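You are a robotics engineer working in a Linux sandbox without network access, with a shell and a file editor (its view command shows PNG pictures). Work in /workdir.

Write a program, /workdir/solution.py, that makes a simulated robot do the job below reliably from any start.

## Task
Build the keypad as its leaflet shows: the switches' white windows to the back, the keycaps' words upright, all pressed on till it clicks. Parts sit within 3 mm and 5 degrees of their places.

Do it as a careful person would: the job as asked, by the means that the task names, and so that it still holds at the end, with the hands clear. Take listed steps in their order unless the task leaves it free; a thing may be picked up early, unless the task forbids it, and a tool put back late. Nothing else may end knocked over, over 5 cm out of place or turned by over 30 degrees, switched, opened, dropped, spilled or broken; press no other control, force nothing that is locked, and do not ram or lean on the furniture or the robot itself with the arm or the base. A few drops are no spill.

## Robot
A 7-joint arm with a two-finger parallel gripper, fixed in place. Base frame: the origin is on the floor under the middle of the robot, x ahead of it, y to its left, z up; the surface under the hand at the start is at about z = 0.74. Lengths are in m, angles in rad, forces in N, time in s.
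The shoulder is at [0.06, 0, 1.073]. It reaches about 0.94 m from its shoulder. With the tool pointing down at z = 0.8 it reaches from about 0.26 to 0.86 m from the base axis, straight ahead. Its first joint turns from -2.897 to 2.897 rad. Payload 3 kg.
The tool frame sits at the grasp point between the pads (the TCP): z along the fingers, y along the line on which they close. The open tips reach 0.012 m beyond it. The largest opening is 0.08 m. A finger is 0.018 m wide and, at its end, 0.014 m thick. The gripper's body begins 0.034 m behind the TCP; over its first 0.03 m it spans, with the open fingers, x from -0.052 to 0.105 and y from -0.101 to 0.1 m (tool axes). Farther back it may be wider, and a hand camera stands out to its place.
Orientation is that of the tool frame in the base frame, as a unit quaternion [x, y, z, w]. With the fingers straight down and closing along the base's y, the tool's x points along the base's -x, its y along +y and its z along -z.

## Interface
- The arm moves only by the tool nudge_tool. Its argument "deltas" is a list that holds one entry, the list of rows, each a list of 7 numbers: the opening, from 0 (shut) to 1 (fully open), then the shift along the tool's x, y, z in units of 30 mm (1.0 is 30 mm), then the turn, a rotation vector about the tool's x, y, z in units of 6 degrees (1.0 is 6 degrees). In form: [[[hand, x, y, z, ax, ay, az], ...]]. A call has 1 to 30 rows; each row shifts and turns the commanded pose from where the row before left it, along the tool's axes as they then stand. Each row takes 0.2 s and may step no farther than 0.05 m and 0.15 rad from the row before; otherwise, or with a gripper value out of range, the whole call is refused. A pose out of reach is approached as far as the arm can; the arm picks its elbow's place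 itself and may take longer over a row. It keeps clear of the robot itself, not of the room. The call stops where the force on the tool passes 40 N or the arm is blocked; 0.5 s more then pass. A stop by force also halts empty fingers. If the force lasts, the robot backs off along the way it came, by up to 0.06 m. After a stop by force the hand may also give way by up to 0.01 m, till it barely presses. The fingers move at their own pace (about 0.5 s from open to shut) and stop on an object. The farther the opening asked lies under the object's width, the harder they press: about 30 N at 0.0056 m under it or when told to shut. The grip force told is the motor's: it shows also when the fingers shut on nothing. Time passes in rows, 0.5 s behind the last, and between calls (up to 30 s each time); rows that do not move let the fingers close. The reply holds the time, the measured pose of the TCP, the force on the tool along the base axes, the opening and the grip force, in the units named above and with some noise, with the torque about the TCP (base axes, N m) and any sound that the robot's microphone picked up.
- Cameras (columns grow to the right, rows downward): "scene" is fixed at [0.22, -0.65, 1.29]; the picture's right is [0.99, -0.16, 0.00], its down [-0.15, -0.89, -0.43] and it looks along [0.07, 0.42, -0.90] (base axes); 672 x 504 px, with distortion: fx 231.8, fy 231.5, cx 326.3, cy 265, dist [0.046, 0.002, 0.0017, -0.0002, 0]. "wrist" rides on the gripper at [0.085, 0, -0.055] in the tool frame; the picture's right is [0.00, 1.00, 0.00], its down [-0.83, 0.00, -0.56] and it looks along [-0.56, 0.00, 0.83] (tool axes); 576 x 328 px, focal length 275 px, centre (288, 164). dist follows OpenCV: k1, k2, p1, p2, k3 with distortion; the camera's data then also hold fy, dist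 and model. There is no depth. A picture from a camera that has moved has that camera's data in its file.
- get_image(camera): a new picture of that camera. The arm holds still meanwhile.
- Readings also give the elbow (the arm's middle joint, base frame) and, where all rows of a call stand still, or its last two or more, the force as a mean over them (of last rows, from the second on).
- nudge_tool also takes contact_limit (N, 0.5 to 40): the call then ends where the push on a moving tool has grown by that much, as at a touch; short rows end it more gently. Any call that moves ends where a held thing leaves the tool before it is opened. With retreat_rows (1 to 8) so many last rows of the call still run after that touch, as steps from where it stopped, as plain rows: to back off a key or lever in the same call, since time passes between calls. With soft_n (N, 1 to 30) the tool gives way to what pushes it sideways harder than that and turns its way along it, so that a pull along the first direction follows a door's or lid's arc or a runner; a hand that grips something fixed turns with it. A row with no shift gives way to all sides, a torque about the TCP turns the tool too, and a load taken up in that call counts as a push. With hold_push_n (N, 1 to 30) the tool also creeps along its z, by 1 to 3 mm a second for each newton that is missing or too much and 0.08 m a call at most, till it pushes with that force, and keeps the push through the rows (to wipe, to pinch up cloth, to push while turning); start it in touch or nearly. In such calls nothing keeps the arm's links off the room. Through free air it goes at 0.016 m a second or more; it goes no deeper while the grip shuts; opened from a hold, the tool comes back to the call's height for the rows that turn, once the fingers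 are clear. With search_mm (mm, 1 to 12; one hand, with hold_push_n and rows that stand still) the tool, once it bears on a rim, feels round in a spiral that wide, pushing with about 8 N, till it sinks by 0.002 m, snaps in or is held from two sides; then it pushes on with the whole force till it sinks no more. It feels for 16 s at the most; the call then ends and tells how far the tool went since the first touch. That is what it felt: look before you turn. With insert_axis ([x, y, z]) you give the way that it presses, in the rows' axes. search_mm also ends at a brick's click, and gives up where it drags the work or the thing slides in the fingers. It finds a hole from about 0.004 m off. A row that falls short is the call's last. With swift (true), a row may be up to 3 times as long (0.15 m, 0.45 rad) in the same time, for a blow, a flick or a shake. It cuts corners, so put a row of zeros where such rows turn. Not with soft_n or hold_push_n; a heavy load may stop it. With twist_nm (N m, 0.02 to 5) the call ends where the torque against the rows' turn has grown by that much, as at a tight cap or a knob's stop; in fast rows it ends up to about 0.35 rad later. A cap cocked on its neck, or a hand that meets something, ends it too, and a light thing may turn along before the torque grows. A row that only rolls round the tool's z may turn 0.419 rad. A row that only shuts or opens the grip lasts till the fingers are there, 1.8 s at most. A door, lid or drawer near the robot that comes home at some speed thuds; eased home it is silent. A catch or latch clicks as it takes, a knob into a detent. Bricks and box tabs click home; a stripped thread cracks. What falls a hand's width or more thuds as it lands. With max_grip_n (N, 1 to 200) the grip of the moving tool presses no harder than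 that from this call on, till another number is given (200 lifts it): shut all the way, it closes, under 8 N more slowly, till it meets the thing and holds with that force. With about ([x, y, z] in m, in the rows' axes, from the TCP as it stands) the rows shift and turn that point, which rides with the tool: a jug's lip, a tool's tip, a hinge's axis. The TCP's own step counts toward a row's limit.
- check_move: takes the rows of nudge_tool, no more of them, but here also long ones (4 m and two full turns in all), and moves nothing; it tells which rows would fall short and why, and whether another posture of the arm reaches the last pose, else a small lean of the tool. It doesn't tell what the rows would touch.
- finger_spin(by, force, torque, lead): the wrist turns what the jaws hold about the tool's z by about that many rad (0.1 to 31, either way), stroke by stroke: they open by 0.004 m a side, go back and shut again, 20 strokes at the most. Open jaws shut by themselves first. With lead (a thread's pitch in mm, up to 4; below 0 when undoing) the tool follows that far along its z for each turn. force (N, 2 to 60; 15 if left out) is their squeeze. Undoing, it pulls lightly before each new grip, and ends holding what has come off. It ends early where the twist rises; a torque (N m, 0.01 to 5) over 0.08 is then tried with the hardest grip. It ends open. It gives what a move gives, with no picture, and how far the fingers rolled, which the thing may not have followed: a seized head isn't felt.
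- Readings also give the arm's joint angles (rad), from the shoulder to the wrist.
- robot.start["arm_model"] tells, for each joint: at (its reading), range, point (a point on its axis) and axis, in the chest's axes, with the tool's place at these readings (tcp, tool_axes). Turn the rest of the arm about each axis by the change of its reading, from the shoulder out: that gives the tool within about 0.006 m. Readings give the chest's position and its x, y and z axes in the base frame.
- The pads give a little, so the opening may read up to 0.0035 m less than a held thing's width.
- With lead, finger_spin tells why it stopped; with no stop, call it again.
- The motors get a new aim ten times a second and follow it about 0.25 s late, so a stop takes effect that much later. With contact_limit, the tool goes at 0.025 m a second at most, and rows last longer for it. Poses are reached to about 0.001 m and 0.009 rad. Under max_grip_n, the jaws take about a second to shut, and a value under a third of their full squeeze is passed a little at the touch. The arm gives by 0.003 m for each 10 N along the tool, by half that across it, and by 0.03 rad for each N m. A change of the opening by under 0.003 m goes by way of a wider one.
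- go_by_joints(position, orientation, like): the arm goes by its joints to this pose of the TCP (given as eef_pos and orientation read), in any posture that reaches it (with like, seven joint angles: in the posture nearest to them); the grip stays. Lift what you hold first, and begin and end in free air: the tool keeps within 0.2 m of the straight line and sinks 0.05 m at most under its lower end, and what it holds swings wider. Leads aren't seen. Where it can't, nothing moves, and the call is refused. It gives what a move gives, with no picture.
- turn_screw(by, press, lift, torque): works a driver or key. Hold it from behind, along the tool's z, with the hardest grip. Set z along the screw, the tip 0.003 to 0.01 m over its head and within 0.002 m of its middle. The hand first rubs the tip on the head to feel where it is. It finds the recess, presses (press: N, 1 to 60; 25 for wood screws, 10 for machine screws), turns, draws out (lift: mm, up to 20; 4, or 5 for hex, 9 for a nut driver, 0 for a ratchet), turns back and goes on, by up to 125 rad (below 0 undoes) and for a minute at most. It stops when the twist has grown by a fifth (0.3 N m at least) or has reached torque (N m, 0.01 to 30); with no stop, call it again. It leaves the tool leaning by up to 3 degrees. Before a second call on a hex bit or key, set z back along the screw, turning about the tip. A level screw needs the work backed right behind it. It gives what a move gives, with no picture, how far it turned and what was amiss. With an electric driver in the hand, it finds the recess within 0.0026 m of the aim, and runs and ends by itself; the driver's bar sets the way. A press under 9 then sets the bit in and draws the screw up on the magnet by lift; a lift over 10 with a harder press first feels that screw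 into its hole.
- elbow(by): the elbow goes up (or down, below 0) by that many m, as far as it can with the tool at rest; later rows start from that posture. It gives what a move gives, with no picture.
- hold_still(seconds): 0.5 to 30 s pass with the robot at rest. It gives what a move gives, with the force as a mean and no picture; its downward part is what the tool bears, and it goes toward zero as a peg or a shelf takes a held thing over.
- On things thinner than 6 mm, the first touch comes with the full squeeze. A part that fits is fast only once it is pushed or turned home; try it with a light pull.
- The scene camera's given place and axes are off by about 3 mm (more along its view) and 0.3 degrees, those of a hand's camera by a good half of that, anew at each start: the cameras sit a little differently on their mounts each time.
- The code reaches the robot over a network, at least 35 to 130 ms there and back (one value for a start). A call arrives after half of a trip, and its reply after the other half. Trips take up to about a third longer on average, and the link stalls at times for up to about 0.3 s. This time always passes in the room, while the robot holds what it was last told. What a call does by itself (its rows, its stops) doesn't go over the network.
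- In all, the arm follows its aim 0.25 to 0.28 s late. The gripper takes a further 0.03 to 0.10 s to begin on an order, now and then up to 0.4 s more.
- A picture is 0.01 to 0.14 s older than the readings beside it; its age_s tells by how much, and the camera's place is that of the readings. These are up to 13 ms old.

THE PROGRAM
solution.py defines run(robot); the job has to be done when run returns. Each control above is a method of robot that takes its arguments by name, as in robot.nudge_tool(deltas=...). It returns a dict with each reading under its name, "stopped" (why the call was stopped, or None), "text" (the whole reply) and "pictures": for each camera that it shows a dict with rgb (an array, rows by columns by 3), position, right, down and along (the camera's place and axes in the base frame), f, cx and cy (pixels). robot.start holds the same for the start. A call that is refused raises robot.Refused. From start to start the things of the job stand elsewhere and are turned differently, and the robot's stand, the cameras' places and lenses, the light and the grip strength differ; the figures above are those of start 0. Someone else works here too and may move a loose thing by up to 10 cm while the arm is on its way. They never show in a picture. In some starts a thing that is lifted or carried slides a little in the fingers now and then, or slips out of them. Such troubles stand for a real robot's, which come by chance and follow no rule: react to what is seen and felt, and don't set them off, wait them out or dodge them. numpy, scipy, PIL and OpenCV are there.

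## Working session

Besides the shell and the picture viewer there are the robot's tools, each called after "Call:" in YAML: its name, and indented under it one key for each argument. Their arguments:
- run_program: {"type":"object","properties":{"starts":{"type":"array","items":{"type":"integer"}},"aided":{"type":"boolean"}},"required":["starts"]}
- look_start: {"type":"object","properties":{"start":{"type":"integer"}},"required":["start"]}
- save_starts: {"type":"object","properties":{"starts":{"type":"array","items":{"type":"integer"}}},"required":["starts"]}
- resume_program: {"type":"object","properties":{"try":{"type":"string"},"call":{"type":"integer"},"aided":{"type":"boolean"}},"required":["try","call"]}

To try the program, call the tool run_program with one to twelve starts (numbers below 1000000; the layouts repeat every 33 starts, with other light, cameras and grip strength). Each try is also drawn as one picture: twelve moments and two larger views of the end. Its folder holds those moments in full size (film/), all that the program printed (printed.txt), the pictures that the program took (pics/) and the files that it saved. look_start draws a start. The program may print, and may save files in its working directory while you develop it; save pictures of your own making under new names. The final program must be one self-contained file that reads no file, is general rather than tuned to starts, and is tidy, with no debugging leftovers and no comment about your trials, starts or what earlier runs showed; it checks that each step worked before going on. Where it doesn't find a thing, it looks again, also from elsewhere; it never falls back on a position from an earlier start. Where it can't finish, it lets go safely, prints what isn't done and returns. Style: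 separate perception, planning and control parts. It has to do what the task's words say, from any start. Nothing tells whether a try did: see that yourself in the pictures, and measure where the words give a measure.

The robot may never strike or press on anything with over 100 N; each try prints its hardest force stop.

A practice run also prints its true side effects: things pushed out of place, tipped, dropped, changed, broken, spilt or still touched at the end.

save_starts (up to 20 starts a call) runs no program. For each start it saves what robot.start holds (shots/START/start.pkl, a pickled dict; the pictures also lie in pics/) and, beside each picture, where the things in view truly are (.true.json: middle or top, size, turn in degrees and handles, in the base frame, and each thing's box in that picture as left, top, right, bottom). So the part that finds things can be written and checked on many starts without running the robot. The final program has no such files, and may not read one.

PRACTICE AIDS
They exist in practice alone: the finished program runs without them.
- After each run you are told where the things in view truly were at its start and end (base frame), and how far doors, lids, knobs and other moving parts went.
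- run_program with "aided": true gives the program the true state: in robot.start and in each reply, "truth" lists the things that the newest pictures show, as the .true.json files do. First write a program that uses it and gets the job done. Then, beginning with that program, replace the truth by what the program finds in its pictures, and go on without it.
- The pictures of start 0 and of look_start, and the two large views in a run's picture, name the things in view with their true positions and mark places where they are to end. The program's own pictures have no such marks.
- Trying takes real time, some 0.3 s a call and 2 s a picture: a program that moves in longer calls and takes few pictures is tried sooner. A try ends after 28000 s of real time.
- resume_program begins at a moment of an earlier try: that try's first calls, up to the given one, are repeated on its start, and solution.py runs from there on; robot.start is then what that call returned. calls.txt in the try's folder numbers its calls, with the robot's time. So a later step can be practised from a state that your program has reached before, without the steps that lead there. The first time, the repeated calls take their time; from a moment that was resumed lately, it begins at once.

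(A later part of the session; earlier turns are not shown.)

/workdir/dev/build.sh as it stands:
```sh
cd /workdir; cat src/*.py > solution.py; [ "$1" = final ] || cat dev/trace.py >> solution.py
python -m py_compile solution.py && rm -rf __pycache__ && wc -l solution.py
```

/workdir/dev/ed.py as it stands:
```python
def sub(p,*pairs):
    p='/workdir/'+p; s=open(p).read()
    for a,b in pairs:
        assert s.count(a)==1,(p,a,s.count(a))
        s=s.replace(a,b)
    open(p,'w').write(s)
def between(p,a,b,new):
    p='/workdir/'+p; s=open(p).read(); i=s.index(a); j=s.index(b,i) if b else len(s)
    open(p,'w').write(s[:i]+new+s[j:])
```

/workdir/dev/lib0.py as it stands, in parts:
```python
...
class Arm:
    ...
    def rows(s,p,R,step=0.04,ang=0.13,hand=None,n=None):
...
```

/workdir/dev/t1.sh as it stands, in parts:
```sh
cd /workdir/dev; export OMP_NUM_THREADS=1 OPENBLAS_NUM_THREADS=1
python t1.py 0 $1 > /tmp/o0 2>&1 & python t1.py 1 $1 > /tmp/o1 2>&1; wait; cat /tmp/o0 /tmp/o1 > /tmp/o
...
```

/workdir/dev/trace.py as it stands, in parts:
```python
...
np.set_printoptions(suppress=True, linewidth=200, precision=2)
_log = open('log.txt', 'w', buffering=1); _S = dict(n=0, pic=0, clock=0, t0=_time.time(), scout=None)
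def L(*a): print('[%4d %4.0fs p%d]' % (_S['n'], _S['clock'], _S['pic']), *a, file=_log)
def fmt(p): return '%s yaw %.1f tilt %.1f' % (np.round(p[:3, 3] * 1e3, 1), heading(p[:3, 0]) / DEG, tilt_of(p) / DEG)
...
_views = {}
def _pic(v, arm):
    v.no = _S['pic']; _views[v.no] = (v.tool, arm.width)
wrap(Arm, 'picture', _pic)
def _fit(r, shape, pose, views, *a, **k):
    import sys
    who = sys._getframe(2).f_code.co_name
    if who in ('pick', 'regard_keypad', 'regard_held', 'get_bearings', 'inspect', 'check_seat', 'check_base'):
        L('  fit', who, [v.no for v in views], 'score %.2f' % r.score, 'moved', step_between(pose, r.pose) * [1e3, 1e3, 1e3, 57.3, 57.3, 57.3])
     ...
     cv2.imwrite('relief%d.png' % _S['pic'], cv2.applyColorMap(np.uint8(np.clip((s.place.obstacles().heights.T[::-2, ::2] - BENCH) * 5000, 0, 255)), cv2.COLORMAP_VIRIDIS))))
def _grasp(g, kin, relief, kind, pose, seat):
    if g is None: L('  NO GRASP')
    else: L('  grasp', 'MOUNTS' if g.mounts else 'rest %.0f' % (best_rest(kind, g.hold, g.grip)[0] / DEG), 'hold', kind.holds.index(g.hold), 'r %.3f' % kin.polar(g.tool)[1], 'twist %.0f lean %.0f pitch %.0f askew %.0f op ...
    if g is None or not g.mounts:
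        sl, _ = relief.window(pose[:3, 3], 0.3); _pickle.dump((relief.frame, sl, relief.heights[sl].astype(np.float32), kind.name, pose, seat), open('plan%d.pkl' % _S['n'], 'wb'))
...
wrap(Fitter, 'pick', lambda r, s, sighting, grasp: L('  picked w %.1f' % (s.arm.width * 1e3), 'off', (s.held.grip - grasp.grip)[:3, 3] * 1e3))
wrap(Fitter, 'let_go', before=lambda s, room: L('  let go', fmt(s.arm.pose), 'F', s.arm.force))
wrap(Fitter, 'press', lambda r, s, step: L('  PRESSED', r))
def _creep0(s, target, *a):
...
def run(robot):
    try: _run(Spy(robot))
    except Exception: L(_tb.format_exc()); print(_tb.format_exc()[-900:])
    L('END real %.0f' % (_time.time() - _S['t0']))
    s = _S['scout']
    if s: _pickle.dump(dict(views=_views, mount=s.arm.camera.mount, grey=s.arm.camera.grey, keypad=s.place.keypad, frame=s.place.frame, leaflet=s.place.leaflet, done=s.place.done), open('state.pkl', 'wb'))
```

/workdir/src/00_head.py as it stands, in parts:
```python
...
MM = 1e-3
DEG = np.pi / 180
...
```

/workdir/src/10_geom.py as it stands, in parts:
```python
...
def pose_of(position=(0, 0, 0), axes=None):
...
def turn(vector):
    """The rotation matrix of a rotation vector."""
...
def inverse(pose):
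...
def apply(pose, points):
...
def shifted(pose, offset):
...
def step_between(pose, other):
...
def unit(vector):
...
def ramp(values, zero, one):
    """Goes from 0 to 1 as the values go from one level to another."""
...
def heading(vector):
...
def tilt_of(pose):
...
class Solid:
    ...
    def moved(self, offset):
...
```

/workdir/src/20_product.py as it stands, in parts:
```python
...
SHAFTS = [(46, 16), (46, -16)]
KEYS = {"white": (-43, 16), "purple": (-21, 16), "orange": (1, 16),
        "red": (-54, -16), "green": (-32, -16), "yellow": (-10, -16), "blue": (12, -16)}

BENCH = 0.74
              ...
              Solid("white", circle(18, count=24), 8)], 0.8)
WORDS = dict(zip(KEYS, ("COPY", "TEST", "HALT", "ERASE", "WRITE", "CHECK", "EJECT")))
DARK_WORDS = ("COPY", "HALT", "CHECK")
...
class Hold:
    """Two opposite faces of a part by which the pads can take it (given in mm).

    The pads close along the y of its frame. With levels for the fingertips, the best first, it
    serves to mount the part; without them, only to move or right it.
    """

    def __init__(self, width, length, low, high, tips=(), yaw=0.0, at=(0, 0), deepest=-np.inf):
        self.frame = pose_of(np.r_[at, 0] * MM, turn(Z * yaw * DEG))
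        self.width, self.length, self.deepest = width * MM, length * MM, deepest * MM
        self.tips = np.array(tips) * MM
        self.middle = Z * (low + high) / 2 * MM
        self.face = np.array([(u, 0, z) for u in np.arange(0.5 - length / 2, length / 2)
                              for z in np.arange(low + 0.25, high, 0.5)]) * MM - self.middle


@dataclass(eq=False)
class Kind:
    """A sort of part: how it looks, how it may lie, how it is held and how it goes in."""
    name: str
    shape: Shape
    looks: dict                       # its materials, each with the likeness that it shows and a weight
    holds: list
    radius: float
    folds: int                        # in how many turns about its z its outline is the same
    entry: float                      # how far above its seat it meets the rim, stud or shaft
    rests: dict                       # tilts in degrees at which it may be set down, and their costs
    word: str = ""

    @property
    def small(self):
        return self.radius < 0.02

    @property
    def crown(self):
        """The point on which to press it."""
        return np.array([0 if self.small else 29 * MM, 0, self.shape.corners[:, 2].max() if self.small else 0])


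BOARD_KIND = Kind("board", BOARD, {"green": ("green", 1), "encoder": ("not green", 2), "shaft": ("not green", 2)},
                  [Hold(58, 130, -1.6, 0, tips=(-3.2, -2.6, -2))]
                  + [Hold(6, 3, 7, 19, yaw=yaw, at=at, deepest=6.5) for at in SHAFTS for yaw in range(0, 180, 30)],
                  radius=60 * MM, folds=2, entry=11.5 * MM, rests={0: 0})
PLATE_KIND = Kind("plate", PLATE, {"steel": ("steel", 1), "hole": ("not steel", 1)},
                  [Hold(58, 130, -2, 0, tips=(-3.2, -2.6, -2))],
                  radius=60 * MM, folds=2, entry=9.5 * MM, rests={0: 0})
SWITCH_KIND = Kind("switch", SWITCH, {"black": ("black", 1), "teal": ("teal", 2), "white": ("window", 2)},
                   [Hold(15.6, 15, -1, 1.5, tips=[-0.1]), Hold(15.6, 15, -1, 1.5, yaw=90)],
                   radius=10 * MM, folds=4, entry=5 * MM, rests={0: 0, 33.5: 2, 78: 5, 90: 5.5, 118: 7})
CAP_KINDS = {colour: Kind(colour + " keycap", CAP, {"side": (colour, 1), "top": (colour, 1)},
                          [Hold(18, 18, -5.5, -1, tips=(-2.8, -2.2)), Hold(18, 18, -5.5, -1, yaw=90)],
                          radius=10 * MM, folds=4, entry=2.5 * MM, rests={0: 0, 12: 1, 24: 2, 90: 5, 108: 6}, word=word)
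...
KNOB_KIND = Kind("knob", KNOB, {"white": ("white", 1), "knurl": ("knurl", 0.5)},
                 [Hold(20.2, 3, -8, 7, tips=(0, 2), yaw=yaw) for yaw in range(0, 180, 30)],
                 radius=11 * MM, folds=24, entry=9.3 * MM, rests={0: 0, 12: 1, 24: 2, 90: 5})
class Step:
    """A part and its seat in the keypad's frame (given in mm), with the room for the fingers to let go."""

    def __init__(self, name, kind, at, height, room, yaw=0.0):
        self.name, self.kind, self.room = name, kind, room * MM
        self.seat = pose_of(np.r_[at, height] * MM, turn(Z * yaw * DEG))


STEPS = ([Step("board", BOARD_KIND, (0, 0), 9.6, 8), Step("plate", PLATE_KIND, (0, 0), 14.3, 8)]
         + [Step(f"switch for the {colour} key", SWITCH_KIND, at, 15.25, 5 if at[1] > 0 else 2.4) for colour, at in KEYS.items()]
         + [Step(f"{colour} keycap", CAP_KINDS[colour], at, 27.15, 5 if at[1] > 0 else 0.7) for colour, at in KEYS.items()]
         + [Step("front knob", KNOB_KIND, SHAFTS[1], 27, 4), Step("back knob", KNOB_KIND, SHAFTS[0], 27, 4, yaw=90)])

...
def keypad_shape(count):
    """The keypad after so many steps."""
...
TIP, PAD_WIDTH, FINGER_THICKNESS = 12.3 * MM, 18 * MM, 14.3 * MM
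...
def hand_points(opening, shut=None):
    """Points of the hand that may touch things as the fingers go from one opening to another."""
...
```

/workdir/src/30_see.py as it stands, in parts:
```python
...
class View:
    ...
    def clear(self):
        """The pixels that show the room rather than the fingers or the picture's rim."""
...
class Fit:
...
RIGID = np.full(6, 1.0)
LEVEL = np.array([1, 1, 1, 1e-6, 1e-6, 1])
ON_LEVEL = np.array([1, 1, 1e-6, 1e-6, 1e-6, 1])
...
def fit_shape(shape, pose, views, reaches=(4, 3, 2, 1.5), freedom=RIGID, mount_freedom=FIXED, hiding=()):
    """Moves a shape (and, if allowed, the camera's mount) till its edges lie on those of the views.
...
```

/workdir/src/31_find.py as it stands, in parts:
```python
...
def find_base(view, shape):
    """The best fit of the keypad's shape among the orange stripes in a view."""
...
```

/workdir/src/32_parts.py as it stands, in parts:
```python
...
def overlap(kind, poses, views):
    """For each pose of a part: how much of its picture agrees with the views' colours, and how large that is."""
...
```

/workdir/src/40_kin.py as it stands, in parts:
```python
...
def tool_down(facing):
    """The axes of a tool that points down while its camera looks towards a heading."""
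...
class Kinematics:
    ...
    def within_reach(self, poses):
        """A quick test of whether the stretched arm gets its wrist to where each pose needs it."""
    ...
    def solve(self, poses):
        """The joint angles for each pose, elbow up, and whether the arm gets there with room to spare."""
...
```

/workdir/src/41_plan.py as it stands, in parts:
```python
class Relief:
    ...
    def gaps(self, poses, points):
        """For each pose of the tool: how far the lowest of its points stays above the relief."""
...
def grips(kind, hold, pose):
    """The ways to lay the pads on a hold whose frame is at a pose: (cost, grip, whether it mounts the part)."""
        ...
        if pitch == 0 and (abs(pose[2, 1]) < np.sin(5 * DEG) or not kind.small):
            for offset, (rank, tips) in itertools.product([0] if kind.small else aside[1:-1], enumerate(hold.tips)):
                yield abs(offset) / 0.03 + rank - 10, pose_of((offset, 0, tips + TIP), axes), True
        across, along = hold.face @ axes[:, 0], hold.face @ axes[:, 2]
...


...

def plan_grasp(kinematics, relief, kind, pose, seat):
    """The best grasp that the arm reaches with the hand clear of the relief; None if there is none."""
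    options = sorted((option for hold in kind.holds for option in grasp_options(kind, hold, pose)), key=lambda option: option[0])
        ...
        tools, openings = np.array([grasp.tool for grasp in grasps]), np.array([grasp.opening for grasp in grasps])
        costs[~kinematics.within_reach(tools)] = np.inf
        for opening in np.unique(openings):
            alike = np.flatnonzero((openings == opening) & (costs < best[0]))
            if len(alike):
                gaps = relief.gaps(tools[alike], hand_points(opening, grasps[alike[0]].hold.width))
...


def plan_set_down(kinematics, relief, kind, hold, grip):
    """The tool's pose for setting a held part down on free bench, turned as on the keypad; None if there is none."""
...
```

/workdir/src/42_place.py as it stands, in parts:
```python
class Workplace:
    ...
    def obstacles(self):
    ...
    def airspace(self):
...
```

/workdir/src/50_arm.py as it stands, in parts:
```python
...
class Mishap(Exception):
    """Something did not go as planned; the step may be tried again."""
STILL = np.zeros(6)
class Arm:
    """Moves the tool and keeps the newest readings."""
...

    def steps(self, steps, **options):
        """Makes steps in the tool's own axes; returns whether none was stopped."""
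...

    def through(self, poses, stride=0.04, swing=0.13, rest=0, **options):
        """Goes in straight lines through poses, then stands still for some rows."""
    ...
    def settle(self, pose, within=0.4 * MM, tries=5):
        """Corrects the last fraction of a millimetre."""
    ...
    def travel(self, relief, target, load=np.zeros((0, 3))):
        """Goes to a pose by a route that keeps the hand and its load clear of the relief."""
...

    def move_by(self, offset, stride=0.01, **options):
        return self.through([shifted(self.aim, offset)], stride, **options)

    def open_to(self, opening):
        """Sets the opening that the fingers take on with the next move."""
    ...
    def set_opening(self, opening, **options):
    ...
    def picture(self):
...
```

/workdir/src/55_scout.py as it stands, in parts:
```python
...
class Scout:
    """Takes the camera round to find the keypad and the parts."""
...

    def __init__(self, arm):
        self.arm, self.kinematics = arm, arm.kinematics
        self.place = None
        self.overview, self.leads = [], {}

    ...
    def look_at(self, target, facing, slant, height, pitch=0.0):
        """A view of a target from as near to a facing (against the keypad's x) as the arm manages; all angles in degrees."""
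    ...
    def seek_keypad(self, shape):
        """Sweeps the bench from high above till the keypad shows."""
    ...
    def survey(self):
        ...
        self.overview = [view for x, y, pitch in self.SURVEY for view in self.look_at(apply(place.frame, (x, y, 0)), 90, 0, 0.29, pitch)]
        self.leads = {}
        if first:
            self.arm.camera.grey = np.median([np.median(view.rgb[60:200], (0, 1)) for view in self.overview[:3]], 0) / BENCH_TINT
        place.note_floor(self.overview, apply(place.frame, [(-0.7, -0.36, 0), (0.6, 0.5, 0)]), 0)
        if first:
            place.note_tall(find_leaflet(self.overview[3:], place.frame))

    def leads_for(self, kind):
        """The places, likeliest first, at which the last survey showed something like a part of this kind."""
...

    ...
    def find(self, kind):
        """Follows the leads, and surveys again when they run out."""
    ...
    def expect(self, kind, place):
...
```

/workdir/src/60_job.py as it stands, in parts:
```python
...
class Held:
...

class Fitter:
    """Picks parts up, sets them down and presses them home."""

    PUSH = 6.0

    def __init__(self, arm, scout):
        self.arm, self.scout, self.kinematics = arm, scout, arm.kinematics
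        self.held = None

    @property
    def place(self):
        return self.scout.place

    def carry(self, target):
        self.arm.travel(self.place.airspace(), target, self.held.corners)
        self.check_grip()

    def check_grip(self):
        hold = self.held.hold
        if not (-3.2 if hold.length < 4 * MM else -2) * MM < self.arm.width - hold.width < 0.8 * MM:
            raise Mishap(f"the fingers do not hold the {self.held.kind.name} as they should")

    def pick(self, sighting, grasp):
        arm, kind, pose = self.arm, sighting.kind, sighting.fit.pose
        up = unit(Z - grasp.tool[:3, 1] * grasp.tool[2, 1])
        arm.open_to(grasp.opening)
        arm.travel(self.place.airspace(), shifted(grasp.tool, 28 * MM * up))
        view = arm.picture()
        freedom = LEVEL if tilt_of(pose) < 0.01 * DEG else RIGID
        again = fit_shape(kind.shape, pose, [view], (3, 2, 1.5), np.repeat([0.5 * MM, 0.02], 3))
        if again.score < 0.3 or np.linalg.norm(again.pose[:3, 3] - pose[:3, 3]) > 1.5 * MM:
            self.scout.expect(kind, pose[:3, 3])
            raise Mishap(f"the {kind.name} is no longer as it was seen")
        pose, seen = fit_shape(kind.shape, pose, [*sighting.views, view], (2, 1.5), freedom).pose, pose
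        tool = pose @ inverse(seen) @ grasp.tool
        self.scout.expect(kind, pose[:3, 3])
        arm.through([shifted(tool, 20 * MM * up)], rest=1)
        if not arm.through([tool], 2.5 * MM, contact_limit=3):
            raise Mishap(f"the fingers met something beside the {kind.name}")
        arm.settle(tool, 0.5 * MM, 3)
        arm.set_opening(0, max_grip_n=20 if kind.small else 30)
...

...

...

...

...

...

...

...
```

View /workdir/runs/025_start56/film.png

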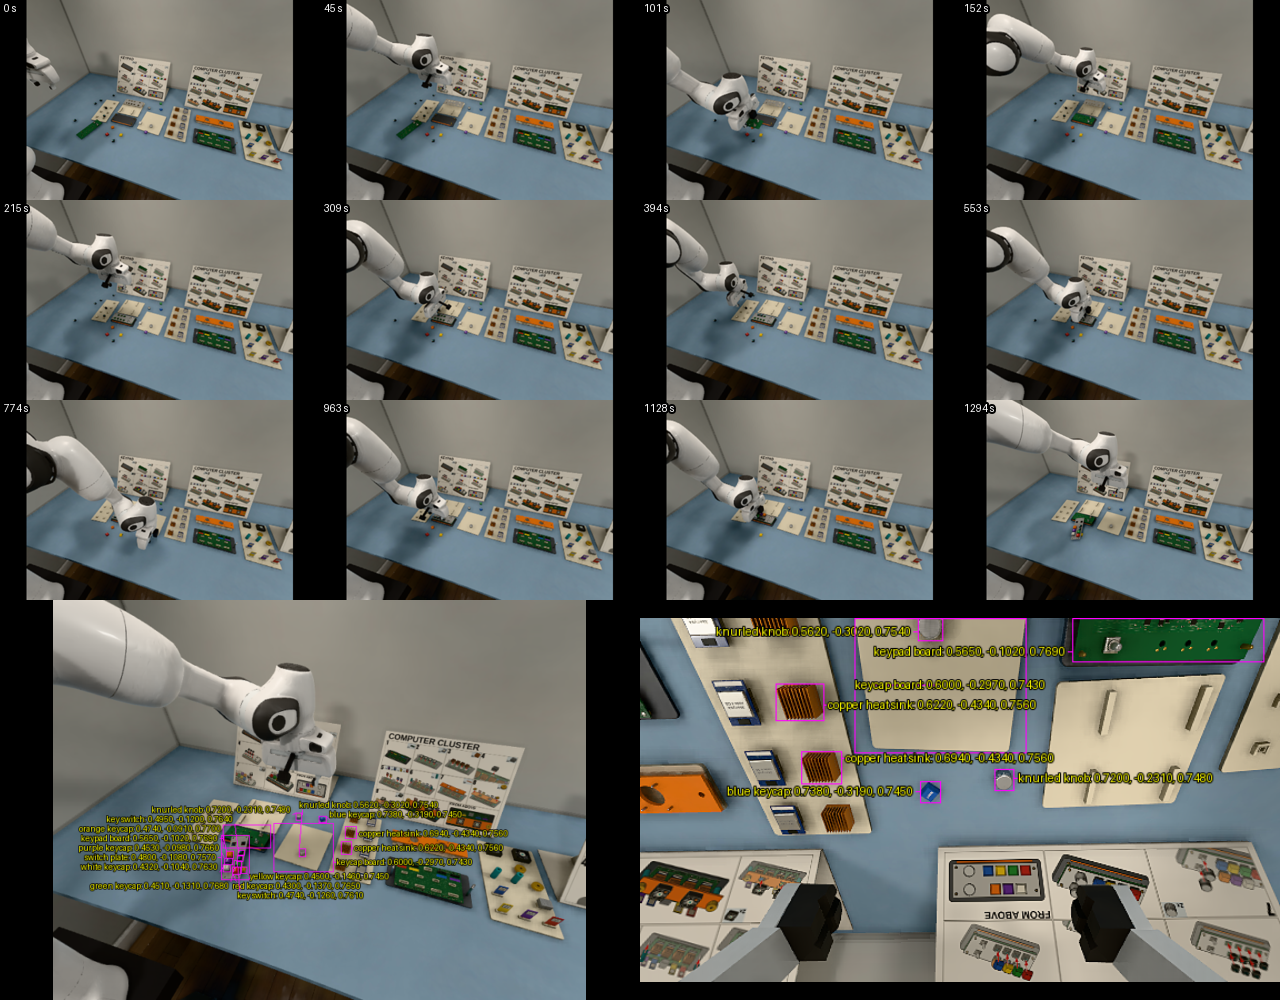

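```bash
cd /workdir; cat > /tmp/e.py <<'EOF'
import sys; sys.path.insert(0,'/workdir/dev')
from ed import *
sub('src/20_product.py',
('''KEYS = {"white": (-43, 16), "purple": (-21, 16), "orange": (1, 16),
        "red": (-54, -16), "green": (-32, -16), "yellow": (-10, -16), "blue": (12, -16)}
''','''# A finger does not fit between the two rows. So the keys go on in zigzag from the left, each held
# by its right half, where the other row is still empty.
KEYS = {"red": (-54, -16), "white": (-43, 16), "green": (-32, -16), "purple": (-21, 16),
        "yellow": (-10, -16), "orange": (1, 16), "blue": (12, -16)}
'''),
('("COPY", "TEST", "HALT", "ERASE", "WRITE", "CHECK", "EJECT")','("ERASE", "COPY", "WRITE", "TEST", "CHECK", "HALT", "EJECT")'),
('''    The pads close along the y of its frame. With levels for the fingertips, the best first, it
    serves to mount the part; without them, only to move or right it.
''','''    The pads close along the y of its frame. With levels for the fingertips and places along its x,
    the best first, it serves to mount the part; without them, only to move or right it.
'''),
('tips=(), yaw=0.0','tips=(), places=(0,), yaw=0.0'),
('self.tips = np.array(tips) * MM','self.tips, self.places = np.array(tips) * MM, np.array(places) * MM'),
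('''[Hold(58, 130, -1.6, 0, tips=(-3.2, -2.6, -2))]''','''[Hold(58, 130, -1.6, 0, tips=(-3.2, -2.6, -2), places=(0, -12, 12, -24, 24, -36, 36))]'''),
('''[Hold(58, 130, -2, 0, tips=(-3.2, -2.6, -2))]''','''[Hold(58, 130, -2, 0, tips=(-3.2, -2.6, -2), places=(0, -12, 12, -24, 24, -36, 36))]'''),
('Hold(15.6, 15, -1, 1.5, tips=[-0.1])','Hold(15.6, 15, -1, 1.5, tips=[-0.2], places=[7])'),
('Hold(18, 18, -5.5, -1, tips=(-2.8, -2.2))','Hold(18, 18, -5.5, -1, tips=(-4, -3.4, -2.8), places=[8.3])'),
('''    """A part and its seat in the keypad's frame (given in mm), with the room for the fingers to let go."""

    def __init__(self, name, kind, at, height, room, yaw=0.0):
        self.name, self.kind, self.room = name, kind, room * MM
''','''    """A part and its seat in the keypad's frame (given in mm)."""

    def __init__(self, name, kind, at, height, yaw=0.0):
        self.name, self.kind = name, kind
'''),
('9.6, 8), Step("plate", PLATE_KIND, (0, 0), 14.3, 8)','9.6), Step("plate", PLATE_KIND, (0, 0), 14.3)'),
('15.25, 5 if at[1] > 0 else 2.4)','15.25)'),('27.15, 5 if at[1] > 0 else 0.7)','27.15)'),
('SHAFTS[1], 27, 4)','SHAFTS[1], 27)'),('SHAFTS[0], 27, 4, yaw=90)','SHAFTS[0], 27, yaw=90)'),
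)
sub('src/41_plan.py',
('''itertools.product([0] if kind.small else aside[1:-1], enumerate(hold.tips)):
                yield abs(offset) / 0.03 + rank - 10,''','''itertools.product(hold.places, enumerate(hold.tips)):
                yield abs(offset) / 0.012 + rank - 10,'''),
('''def plan_grasp(kinematics, relief, kind, pose, seat):
    """The best grasp that the arm reaches with the hand clear of the relief; None if there is none."""''',
'''def plan_grasp(kinematics, relief, kind, pose, seat, failed=()):
    """The best grasp that the arm reaches with the hand clear of the relief, if possible unlike failed ones; None if there is none."""'''),
('''        costs[~kinematics.within_reach(tools)] = np.inf
''','''        costs[~kinematics.within_reach(tools)] = np.inf
        for tool in failed:
            costs += 8 * ((np.linalg.norm(tools[:, :3, 3] - tool[:3, 3], axis=1) < 6 * MM) & (np.abs(tools[:, :3, 1] @ tool[:3, 1]) > 0.97))
'''),
('''def plan_set_down(''','''def plan_drag(kinematics, relief, kind, pose):
    """The poses between which the shut fingertips, bearing on a part's top, draw it nearer; None if there are none."""
    outward = heading(pose[:3, 3] - kinematics.shoulder)
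    top = apply(pose, kind.crown * Z) if tilt_of(pose) < 20 * DEG else np.r_[pose[:2, 3], apply(pose, kind.shape.corners)[:, 2].max()]
    ends = np.array([(x, y, TIP) for x in np.array([-0.5, 0.5]) * PAD_WIDTH for y in (-FINGER_THICKNESS, FINGER_THICKNESS)])
    for lean, twist in itertools.product(np.arange(5, 46, 5) * DEG, np.array([0, 90, -90, 180]) * DEG):
        axes = turn(Z * outward) @ turn(-Y * lean) @ tool_down(twist)
        edge = ends[np.argsort(ends @ axes[2])[:2]].mean(0)
        start = pose_of(top - axes @ edge, axes)
        end = shifted(start, turn(Z * outward) @ X * -DRAG)
        poses = [shifted(start, 10 * MM * Z), start, end]
        if kinematics.solve(poses)[1].all() and relief.gaps(poses, hand_points(0)).min() > -2 * MM:
            return start, end
    return None


def plan_set_down('''),
('''@dataclass
class Grasp:''','''DRAG = 18 * MM


@dataclass
class Grasp:'''),
)
sub('src/50_arm.py',
('''    def move_by(''','''    def feel_to(self, pose, limit):
        """Goes slowly towards a pose; returns whether it got there without meeting anything."""
        while True:
            left = np.linalg.norm(self.pose[:3, 3] - pose[:3, 3])
            if self.through([pose], 2.5 * MM, contact_limit=limit):
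                return True
            if np.linalg.norm(self.pose[:3, 3] - pose[:3, 3]) > left - 1 * MM or np.linalg.norm(self.force) > limit:
                return False

    def move_by('''))
sub('src/55_scout.py',
('''        self.leads = {}
        if first:
''','''        self.leads = {}
        if not first and not self.follow_keypad(self.overview, place.done, 2 * MM):
            self.regain_keypad()
        if first:
'''),
('''    def leads_for(''','''    def follow_keypad(self, views, count, least_change=0.0, hiding=()):
        """Brings the pose of the keypad, so many steps on, up to date; returns whether the views show it."""
        place = self.place
        fit = fit_shape(keypad_shape(count), place.keypad, views, (6, 4, 3, 2, 1.5), ON_LEVEL, hiding=hiding)
        if fit.score > 0.4 and np.linalg.norm(step_between(place.keypad, fit.pose)[[0, 1, 5]] * (1, 1, 0.07)) > least_change:
            place.keypad = fit.pose
        return fit.score > 0.4

    def regain_keypad(self):
        """Finds the keypad again after it has been moved."""
        place, shape = self.place, keypad_shape(self.place.done)
        fits = [fit for fit in (find_base(view, shape) for view in self.overview) if np.linalg.norm(fit.pose[:3, 3] - place.frame[:3, 3]) < 0.25]
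        best = max(fits, key=lambda fit: fit.score, default=Fit(place.keypad))
        place.keypad = best.pose if best.score > 0.4 else self.seek_keypad(shape)
        self.follow_keypad(self.look_at(place.keypad[:3, 3], *self.AT_KEYPAD[0]), place.done)

    def inspect(self, steps, count):
        """Looks at the keypad, so many steps on; returns those of some steps whose parts do not show in their seats."""
        views = []
        for spec in self.AT_KEYPAD:
            views += self.look_at(self.place.keypad[:3, 3], *spec)
            if self.follow_keypad(views, count):
                steps = [step for step in steps if not shows_seated(step, self.place.keypad, count, views)]
            if not steps:
                break
        return steps

    def leads_for('''),
('''
    def __init__(self, arm):
        self.arm, self.kinematics = arm, arm.kinematics
        self.place = None''','''    AT_KEYPAD = [(90, 22, 0.135, 0), (90, 8, 0.15, 20), (90, 38, 0.125, 0)]

    def __init__(self, arm):
        self.arm, self.kinematics = arm, arm.kinematics
        self.place = None'''),
)
open('/workdir/src/32_parts.py','a').write('''

def shows_seated(step, keypad, count, views):
    """Whether the views show a step's part in its seat on the keypad, so many steps on."""
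    seat = keypad @ step.seat
    fit = fit_shape(step.kind.shape, seat, views, (4, 3, 2, 1.5), np.array([2e-4, 2e-4, 1, 0.02, 0.02, 0.02]), hiding=[(keypad_shape(count), keypad)])
    total, whole = overlap(step.kind, seat[None], views)
    return fit.score > 0.2 and total[0] / whole[0] > -0.3
''')
between('src/60_job.py','class Fitter:',None,'''class Fitter:
    """Picks parts up, sets them down and presses them home."""

    PUSH, ROOM = 6.0, 6 * MM

    def __init__(self, arm, scout):
        self.arm, self.scout, self.kinematics = arm, scout, arm.kinematics
        self.held = None
        self.failed_grasps = []

    @property
    def place(self):
        return self.scout.place

    def carry(self, target):
        self.arm.travel(self.place.airspace(), target, self.held.corners)
        self.check_grip()

    def check_grip(self):
        hold = self.held.hold
        if not (-3.2 if hold.length < 4 * MM else -2) * MM < self.arm.width - hold.width < 0.8 * MM:
            raise Mishap(f"the fingers do not hold the {self.held.kind.name} as they should")

    def pick(self, sighting, grasp):
        arm, kind, pose = self.arm, sighting.kind, sighting.fit.pose
        up = unit(Z - grasp.tool[:3, 1] * grasp.tool[2, 1])
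        self.scout.expect(kind, pose[:3, 3])
        arm.open_to(grasp.opening)
        arm.travel(self.place.airspace(), shifted(grasp.tool, 28 * MM * up))
        view = arm.picture()
        again = fit_shape(kind.shape, pose, [view], (3, 2, 1.5), np.repeat([0.5 * MM, 0.02], 3))
        if again.score < 0.3 or np.linalg.norm(again.pose[:3, 3] - pose[:3, 3]) > 1.5 * MM:
            raise Mishap(f"the {kind.name} is no longer as it was seen")
        freedom = LEVEL if tilt_of(pose) < 0.01 * DEG else RIGID
        pose, seen = fit_shape(kind.shape, pose, [*sighting.views, view], (2, 1.5), freedom).pose, pose
        tool = pose @ inverse(seen) @ grasp.tool
        self.failed_grasps.append(tool)
        arm.through([shifted(tool, 20 * MM * up)], rest=1)
        if not arm.feel_to(tool, 3) and np.linalg.norm(arm.pose[:3, 3] - tool[:3, 3]) > 1 * MM:
            raise Mishap(f"the fingers met something beside the {kind.name}")
        arm.settle(tool, 0.5 * MM, 3)
        arm.set_opening(0, max_grip_n=20 if kind.small else 30)
        off = (inverse(pose @ grasp.hold.frame) @ arm.pose)[:3, 3] - (inverse(pose @ grasp.hold.frame) @ tool)[:3, 3]
        self.held = Held(kind, grasp.hold, shifted(grasp.grip, off * (1, 0, 1)))
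        self.check_grip()
        arm.move_by(25 * MM * up, 6 * MM)
        self.check_grip()
        self.scout.leads_for(kind).pop(0)
        self.failed_grasps.clear()

    def let_go(self):
        self.arm.set_opening(self.arm.width + self.ROOM)
        self.held = None
        self.arm.move_by(25 * MM * Z, 6 * MM)

    def set_down(self):
        arm, held = self.arm, self.held
        tool = plan_set_down(self.kinematics, self.place.obstacles(), held.kind, held.hold, held.grip)
        if tool is None:
            raise Mishap(f"there is no free place for the {held.kind.name}")
        arm.travel(self.place.airspace(), shifted(tool, 12 * MM * Z), held.corners)
        arm.feel_to(shifted(tool, -3 * MM * Z), 2)
        self.scout.expect(held.kind, (arm.pose @ held.part)[:3, 3])
        self.let_go()

    def drag_nearer(self, sighting):
        arm, kind, pose = self.arm, sighting.kind, sighting.fit.pose
        way = plan_drag(self.kinematics, self.place.obstacles(), kind, pose)
        if way is None:
            raise Mishap(f"the fingers cannot get at the {kind.name}")
        start, end = way
        arm.open_to(0)
        arm.travel(self.place.airspace(), shifted(start, 10 * MM * Z))
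        arm.feel_to(shifted(start, -3 * MM * Z), 2)
        arm.move_by(end[:3, 3] - start[:3, 3], 2 * MM, hold_push_n=3)
        arm.move_by(25 * MM * Z, 6 * MM)
        self.scout.expect(kind, pose[:3, 3] + end[:3, 3] - start[:3, 3])

    def regard_held(self, view):
        """Brings the grip up to date; returns whether the part still sits fit for mounting."""
        held = self.held
        freedom = np.array([1, 1e-3, 1e-5, 1e-3, 1e-3, 1e-3] if held.kind.small else [1, 3e-4, 1, 0.01, 1, 2e-3])
        frame = view.tool @ inverse(held.grip)
        fit = fit_shape(held.kind.shape, frame, [view], (4, 3, 2, 1.5), freedom)
        if held.kind.small:
            return fit.score > 0.25 and abs(step_between(frame, fit.pose)[0]) < 3 * MM
        held.grip = inverse(fit.pose) @ view.tool
        return fit.score > 0.4

    def insert(self, step):
        """Takes the held part to its seat and puts it in; returns False if it has to be taken anew."""
        arm, place, held, kind = self.arm, self.place, self.held, step.kind
        seated = place.seat(step) @ held.grip
        aside = -45 * MM * seated[:3, 0] + 40 * MM * Z if kind.small else -0.125 * place.keypad[:3, 1] + 0.11 * Z
        self.carry(shifted(seated, aside))
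        view = arm.picture()
        if not self.scout.follow_keypad([view], place.done, 0 if kind.small else 2.5 * MM, [(kind.shape, view.tool @ held.part)]):
            raise Mishap("the keypad is no longer where it was")
        if not self.regard_held(view):
            return False
        seated = place.seat(step) @ held.grip
        self.carry(shifted(seated, (kind.entry + 6 * MM) * Z))
        arm.through([shifted(seated, (kind.entry + 1 * MM) * Z)], 2 * MM, rest=3)
        arm.sounds, unloaded = "", arm.force
        entered = lambda: arm.clicked or arm.pose[2, 3] - seated[2, 3] < max(kind.entry - 2.2 * MM, 1 * MM)
        self.creep(seated, unloaded, 3.0, entered)
        if not entered():
            arm.steps([STILL] * 3, hold_push_n=self.PUSH, search_mm=3)
        if not entered():
            arm.move_by(20 * MM * Z)
            return False
        self.creep(seated, unloaded, self.PUSH, lambda: arm.clicked)
        self.let_go()
        return True

    def creep(self, seated, unloaded, push, done):
        """Lowers the held part in small steps, giving way to side forces, till it bears with a push or is done."""
        arm = self.arm
        for _ in range(25):
            left, force = arm.pose[2, 3] - seated[2, 3], arm.force - unloaded
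            if done() or force[2] > push or left < -2.5 * MM:
                return
            sideways = force * (1, 1, 0) * 0.15 * MM * ramp(np.hypot(*force[:2]), 0.7, 1.5)
            down = np.clip((push + 1 - force[2]) * 0.25 * MM, 0.4 * MM, 1.5 * MM if left > 3 * MM else 0.8 * MM)
            arm.move_by(sideways - down * Z, rest=2)

    def press(self, step):
        """Presses on a part in its seat with the shut fingertips."""
        arm, seat = self.arm, self.place.seat(step)
        tools = np.array([seat @ pose_of(step.kind.crown + TIP * Z, tool_down(facing)) for facing in (0, np.pi)])
        tool = tools[self.kinematics.solve(tools)[1].argmax()]
        arm.open_to(0)
        arm.travel(self.place.airspace(), shifted(tool, 12 * MM * Z))
        arm.feel_to(shifted(tool, -3 * MM * Z), 2)
        arm.steps([STILL] * 8, hold_push_n=1.5 * self.PUSH)
        arm.move_by(25 * MM * Z, 6 * MM)

    def secure(self, step):
        """Makes sure that the part just put in sits in its seat, and presses it if it has not clicked."""
        count = self.place.done + 1
        if not self.arm.clicked and step.kind is not BOARD_KIND:
            self.scout.inspect([], count)
            self.press(step)
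        if self.scout.inspect([step], count):
            self.scout.expect(step.kind, self.place.seat(step)[:3, 3])
            raise Mishap(f"the {step.kind.name} does not show in its seat")

    def mount(self, step):
        """Finds a part, takes it anew till it is held the right way, and puts it in its seat."""
        for _ in range(7):
            sighting = self.scout.find(step.kind)
            grasp = plan_grasp(self.kinematics, self.place.obstacles(), step.kind, sighting.fit.pose,
                               self.place.seat(step), self.failed_grasps)
            if grasp is None:
                self.drag_nearer(sighting)
                continue
            self.pick(sighting, grasp)
            if grasp.mounts and self.insert(step):
                return self.secure(step)
            self.set_down()
        raise Mishap(f"the {step.kind.name} does not come to lie right")

    def empty_hand(self):
        """Gets the hand empty and clear after a mishap."""
        arm = self.arm
        arm.steps([STILL] * 4)
        if self.held and arm.width > 3 * MM and arm.pose[2, 3] > BENCH + 0.04:
            try:
                return self.set_down()
            except Mishap:
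                if arm.width > 3 * MM:
                    arm.feel_to(shifted(arm.pose, (BENCH - arm.pose[2, 3]) * Z), 2)
        if self.held:
            self.scout.expect(self.held.kind, np.r_[arm.pose[:2, 3], BENCH + 8 * MM])
            self.let_go()
        else:
            arm.move_by(25 * MM * Z, 6 * MM)


# ======================================================================================
# The job
# ======================================================================================

def attempt(action, fitter, tries=5):
    """Does something, with a fresh look round after each mishap; returns whether it came off."""
    for again in range(tries):
        try:
            if again and fitter.place:
                fitter.scout.survey()
            action()
            return True
        except Mishap as mishap:
            print(f"Trouble: {mishap}.")
            fitter.empty_hand()
    return False


def run(robot):
    arm = Arm(robot)
    scout = Scout(arm)
    fitter = Fitter(arm, scout)
    left = list(STEPS)
    if attempt(scout.get_bearings, fitter):
        while left and attempt(lambda: fitter.mount(left[0]), fitter):
            scout.place.done += 1
            if not left.pop(0).kind.small:
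                attempt(scout.survey, fitter)
    if not left:
        left = scout.inspect([step for step in STEPS if step.kind.word or step.kind is KNOB_KIND], len(STEPS))
    arm.move_by(0.06 * Z, 0.03)
    print("Not done: " + ", ".join(step.name for step in left) if left else "The keypad is built.")
''')
sub('src/50_arm.py',('''    def steps(self''','''    @property
    def clicked(self):
        """Whether something has snapped home since the sounds were cleared, and not come off again."""
        return self.sounds.rfind("snap") > self.sounds.rfind("pop")

    def steps(self'''))
sub('dev/trace.py',
("('pick', 'regard_keypad', 'regard_held', 'get_bearings', 'inspect', 'check_seat', 'check_base')","('pick', 'follow_keypad', 'regard_held', 'get_bearings', 'shows_seated')"),
("def _grasp(g, kin, relief, kind, pose, seat):","def _grasp(g, kin, relief, kind, pose, seat, *a):"),
("lambda s, room: L('  let go'","lambda s: L('  let go'"),
("lambda r, s, step: L('  PRESSED', r))","lambda r, s, step: L('  PRESSED', s.arm.clicked))\nwrap(Fitter, 'drag_nearer', before=lambda s, g: L('  DRAG'))\nwrap(None, 'shows_seated', lambda r, step, keypad, count, views: L('  seated', step.name, r, 'ov %.2f' % np.divide(*overlap(step.kind, (keypad @ step.seat)[None], views))[0], 'kp', fmt(keypad)))"),
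)
between('dev/trace.py','_rng = ','_init = ','')
sub('dev/trace.py',("    v.no = _S['pic']; _views[v.no] = (v.tool, arm.width)","    v.no = _S['pic']; _views[v.no] = (v.tool, arm.width); _S['scout'] and _S['kp'].update({v.no: (_S['scout'].place.keypad, _S['scout'].place.done)})"),
("scout=None)","scout=None, kp={})"),("dict(views=_views,","dict(kp=_S['kp'], views=_views,"))
EOF
python /tmp/e.py && sh dev/build.sh && cat dev/t3.py dev/data.py
```

```text
1711 solution.py
from data import *
KN={'keypad board':BOARD_KIND,'switch plate':PLATE_KIND,'key switch':SWITCH_KIND,'knurled knob':KNOB_KIND,**{k.name:k for k in CAP_KINDS.values()}}
K=Kinematics(pickle.load(open('/workdir/shots/5/start.pkl','rb'))); ims=[]
for r in RUNS[int(sys.argv[1])::2]:
    V,T,cam,B,F=get(r); sv=sel(V,'survey'); L=find_leaflet(sv[3:],F); R=Relief(F,BENCH+CLUTTER_HEIGHT); t0=time.time()
    def note(vs,pts,m,wo=()):
        sl,pl=R.window(pts,m); h=floor_heights(vs,pl,wo); R.heights[sl]=np.where(np.isnan(h),R.heights[sl],h)
    note(sv,apply(F,[(-.65,-.35,0),(.5,.48,0)]),0,[(BASE,B)]); print('floor',time.time()-t0); n=0
    for t,vs in parts_of(V,T):
        k=KN[t['name']]; f=locate(k,vs,np.array(t['centre']))
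        if f.score<.3: continue
        note(vs,f.pose[:3,3],.07 if k.small else .13,[(k.shape,f.pose),(BASE,B)]); Q=R.copy().add(BASE,B).add(LEAFLET,L,5*MM); t0=time.time()
        g=plan_grasp(K,Q,k,f.pose,B@[s for s in STEPS if s.kind is k][0].seat); dt=time.time()-t0; rr=np.linalg.norm((f.pose[:3,3]-K.shoulder)[:2])
        if g is None or not g.mounts:
            if g:
                rest=best_rest(k,g.hold,g.grip)[0]; sd=plan_set_down(K,Q,k,g.hold,g.grip)
                print(r[-2:],t['name'],'r %.2f tilt %d'%(rr,t['tilt']),'hold',k.holds.index(g.hold),'lean %.0f pitch %.0f roll %.0f rest %.0f open %.0f'%(180-tilt_of(g.tool)/DEG,180-tilt_of(g.grip)/DEG,np.linalg.norm(step_between(f.pose@g.hold.frame@g.grip,g.tool)[3:])/DEG,rest/DEG,(g.opening-g.hold.width)*1e3),'tip',apply(g.grip,(0,0,TIP))[[0,2]]*1e3,'down',None if sd is None else np.round(apply(inverse(F),sd[:3,3])[:2]*1e3),'%.1fs'%dt)
            else: print(r[-2:],t['name'],'r %.2f tilt %d'%(rr,t['tilt']),'NONE %.1fs'%dt)
            sl,pl=Q.window(f.pose[:3,3],.05 if k.small else .12); im=cv2.applyColorMap(np.uint8(np.clip((Q.heights[sl]-BENCH)*8000,0,255)),cv2.COLORMAP_VIRIDIS); sc=200/im.shape[0]
            im=cv2.resize(im,None,fx=sc,fy=sc,interpolation=cv2.INTER_NEAREST); ph=cv2.resize(np.uint8(vs[0].sample(vs[0].project(pl+Z*.004))[...,::-1]),None,fx=sc,fy=sc)
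            for p in apply(g.tool,[q for q in hand_points(g.opening) if q[2]>.012]) if g else []: c=(Q.cells(p)-[sl[0].start,sl[1].start])*sc; cv2.circle(im,(int(c[1]),int(c[0])),1,(0,0,255),-1)
            cv2.putText(ph,r[-2:]+t['name'][:8],(2,12),0,.45,(0,0,255)); ims+=[np.hstack([ph,im])]
        else: n+=1
    print(r[-2:],'direct',n)
pickle.dump(ims,open('/tmp/ims%s.pkl'%sys.argv[1],'wb'))
from core import *
def load(run):
    log=pickle.load(open(run+'/log.pkl','rb')); cam=Camera(); T=[]; V=[]
    for name,p,w,truth,j,pose in log:
        V.append((name,View(p,w,cam)))
        for t in truth:
            if not any(u['name']==t['name'] and np.hypot(*np.subtract(u['centre'],t['centre'])[:2])<0.004 for u in T): T.append(t)
    return V,T,cam
RUNS=sorted(glob.glob('/workdir/runs/020_*'))
def sel(V,k): return [v for n,v in V if n[0]==k]
def base_of(V,cam):
    best=max((find_base(v,BASE) for v in sel(V,'base')[:3]),key=lambda f:f.score)
    f=fit_shape(BASE,best.pose,sel(V,'base'),(6,4,3,2,1.5,1.5),ON_LEVEL,np.array([2e-3]*3+[3e-3]*3))
    return f,pose_of((*f.pose[:2,3],.74),turn(Z*heading(f.pose[:3,0])))
def parts_of(V,T):
    out=[]; P=[(n,v) for n,v in V if n[0]=='part']
    for n,v in P:
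        if n[3]==0:
            t=[t for t in T if t['name']==n[1] and np.hypot(*np.subtract(t['centre'],n[2])[:2])<.004][0]
            out.append((t,[w for m,w in P if m[1:3]==n[1:3]]))
    return out
_C={}
def get(r):
    if r not in _C:
        V,T,cam=load(r); f,F=base_of(V,cam); cam.grey=np.median([np.median(v.rgb[:200].reshape(-1,3),0) for v in sel(V,'survey')[:3]],0)/BENCH_TINT; _C[r]=(V,T,cam,f.pose,F)
    return _C[r]

def paint(v):
    cols={'red':(0,0,255),'orange':(0,128,255),'yellow':(0,255,255),'green':(0,200,0),'teal':(200,200,0),'blue':(255,0,0),'purple':(200,0,160),'black':(160,120,255),'bench':(90,50,20),'cream':(40,90,110),'white':(255,255,255)}
    return np.clip(sum(v.likeness(k)[...,None]*np.array(c) for k,c in cols.items())*(0.4+0.6*v.clear[...,None]),0,255).astype(np.uint8)
def bgr(v): return v.rgb[...,::-1].astype(np.uint8)
```

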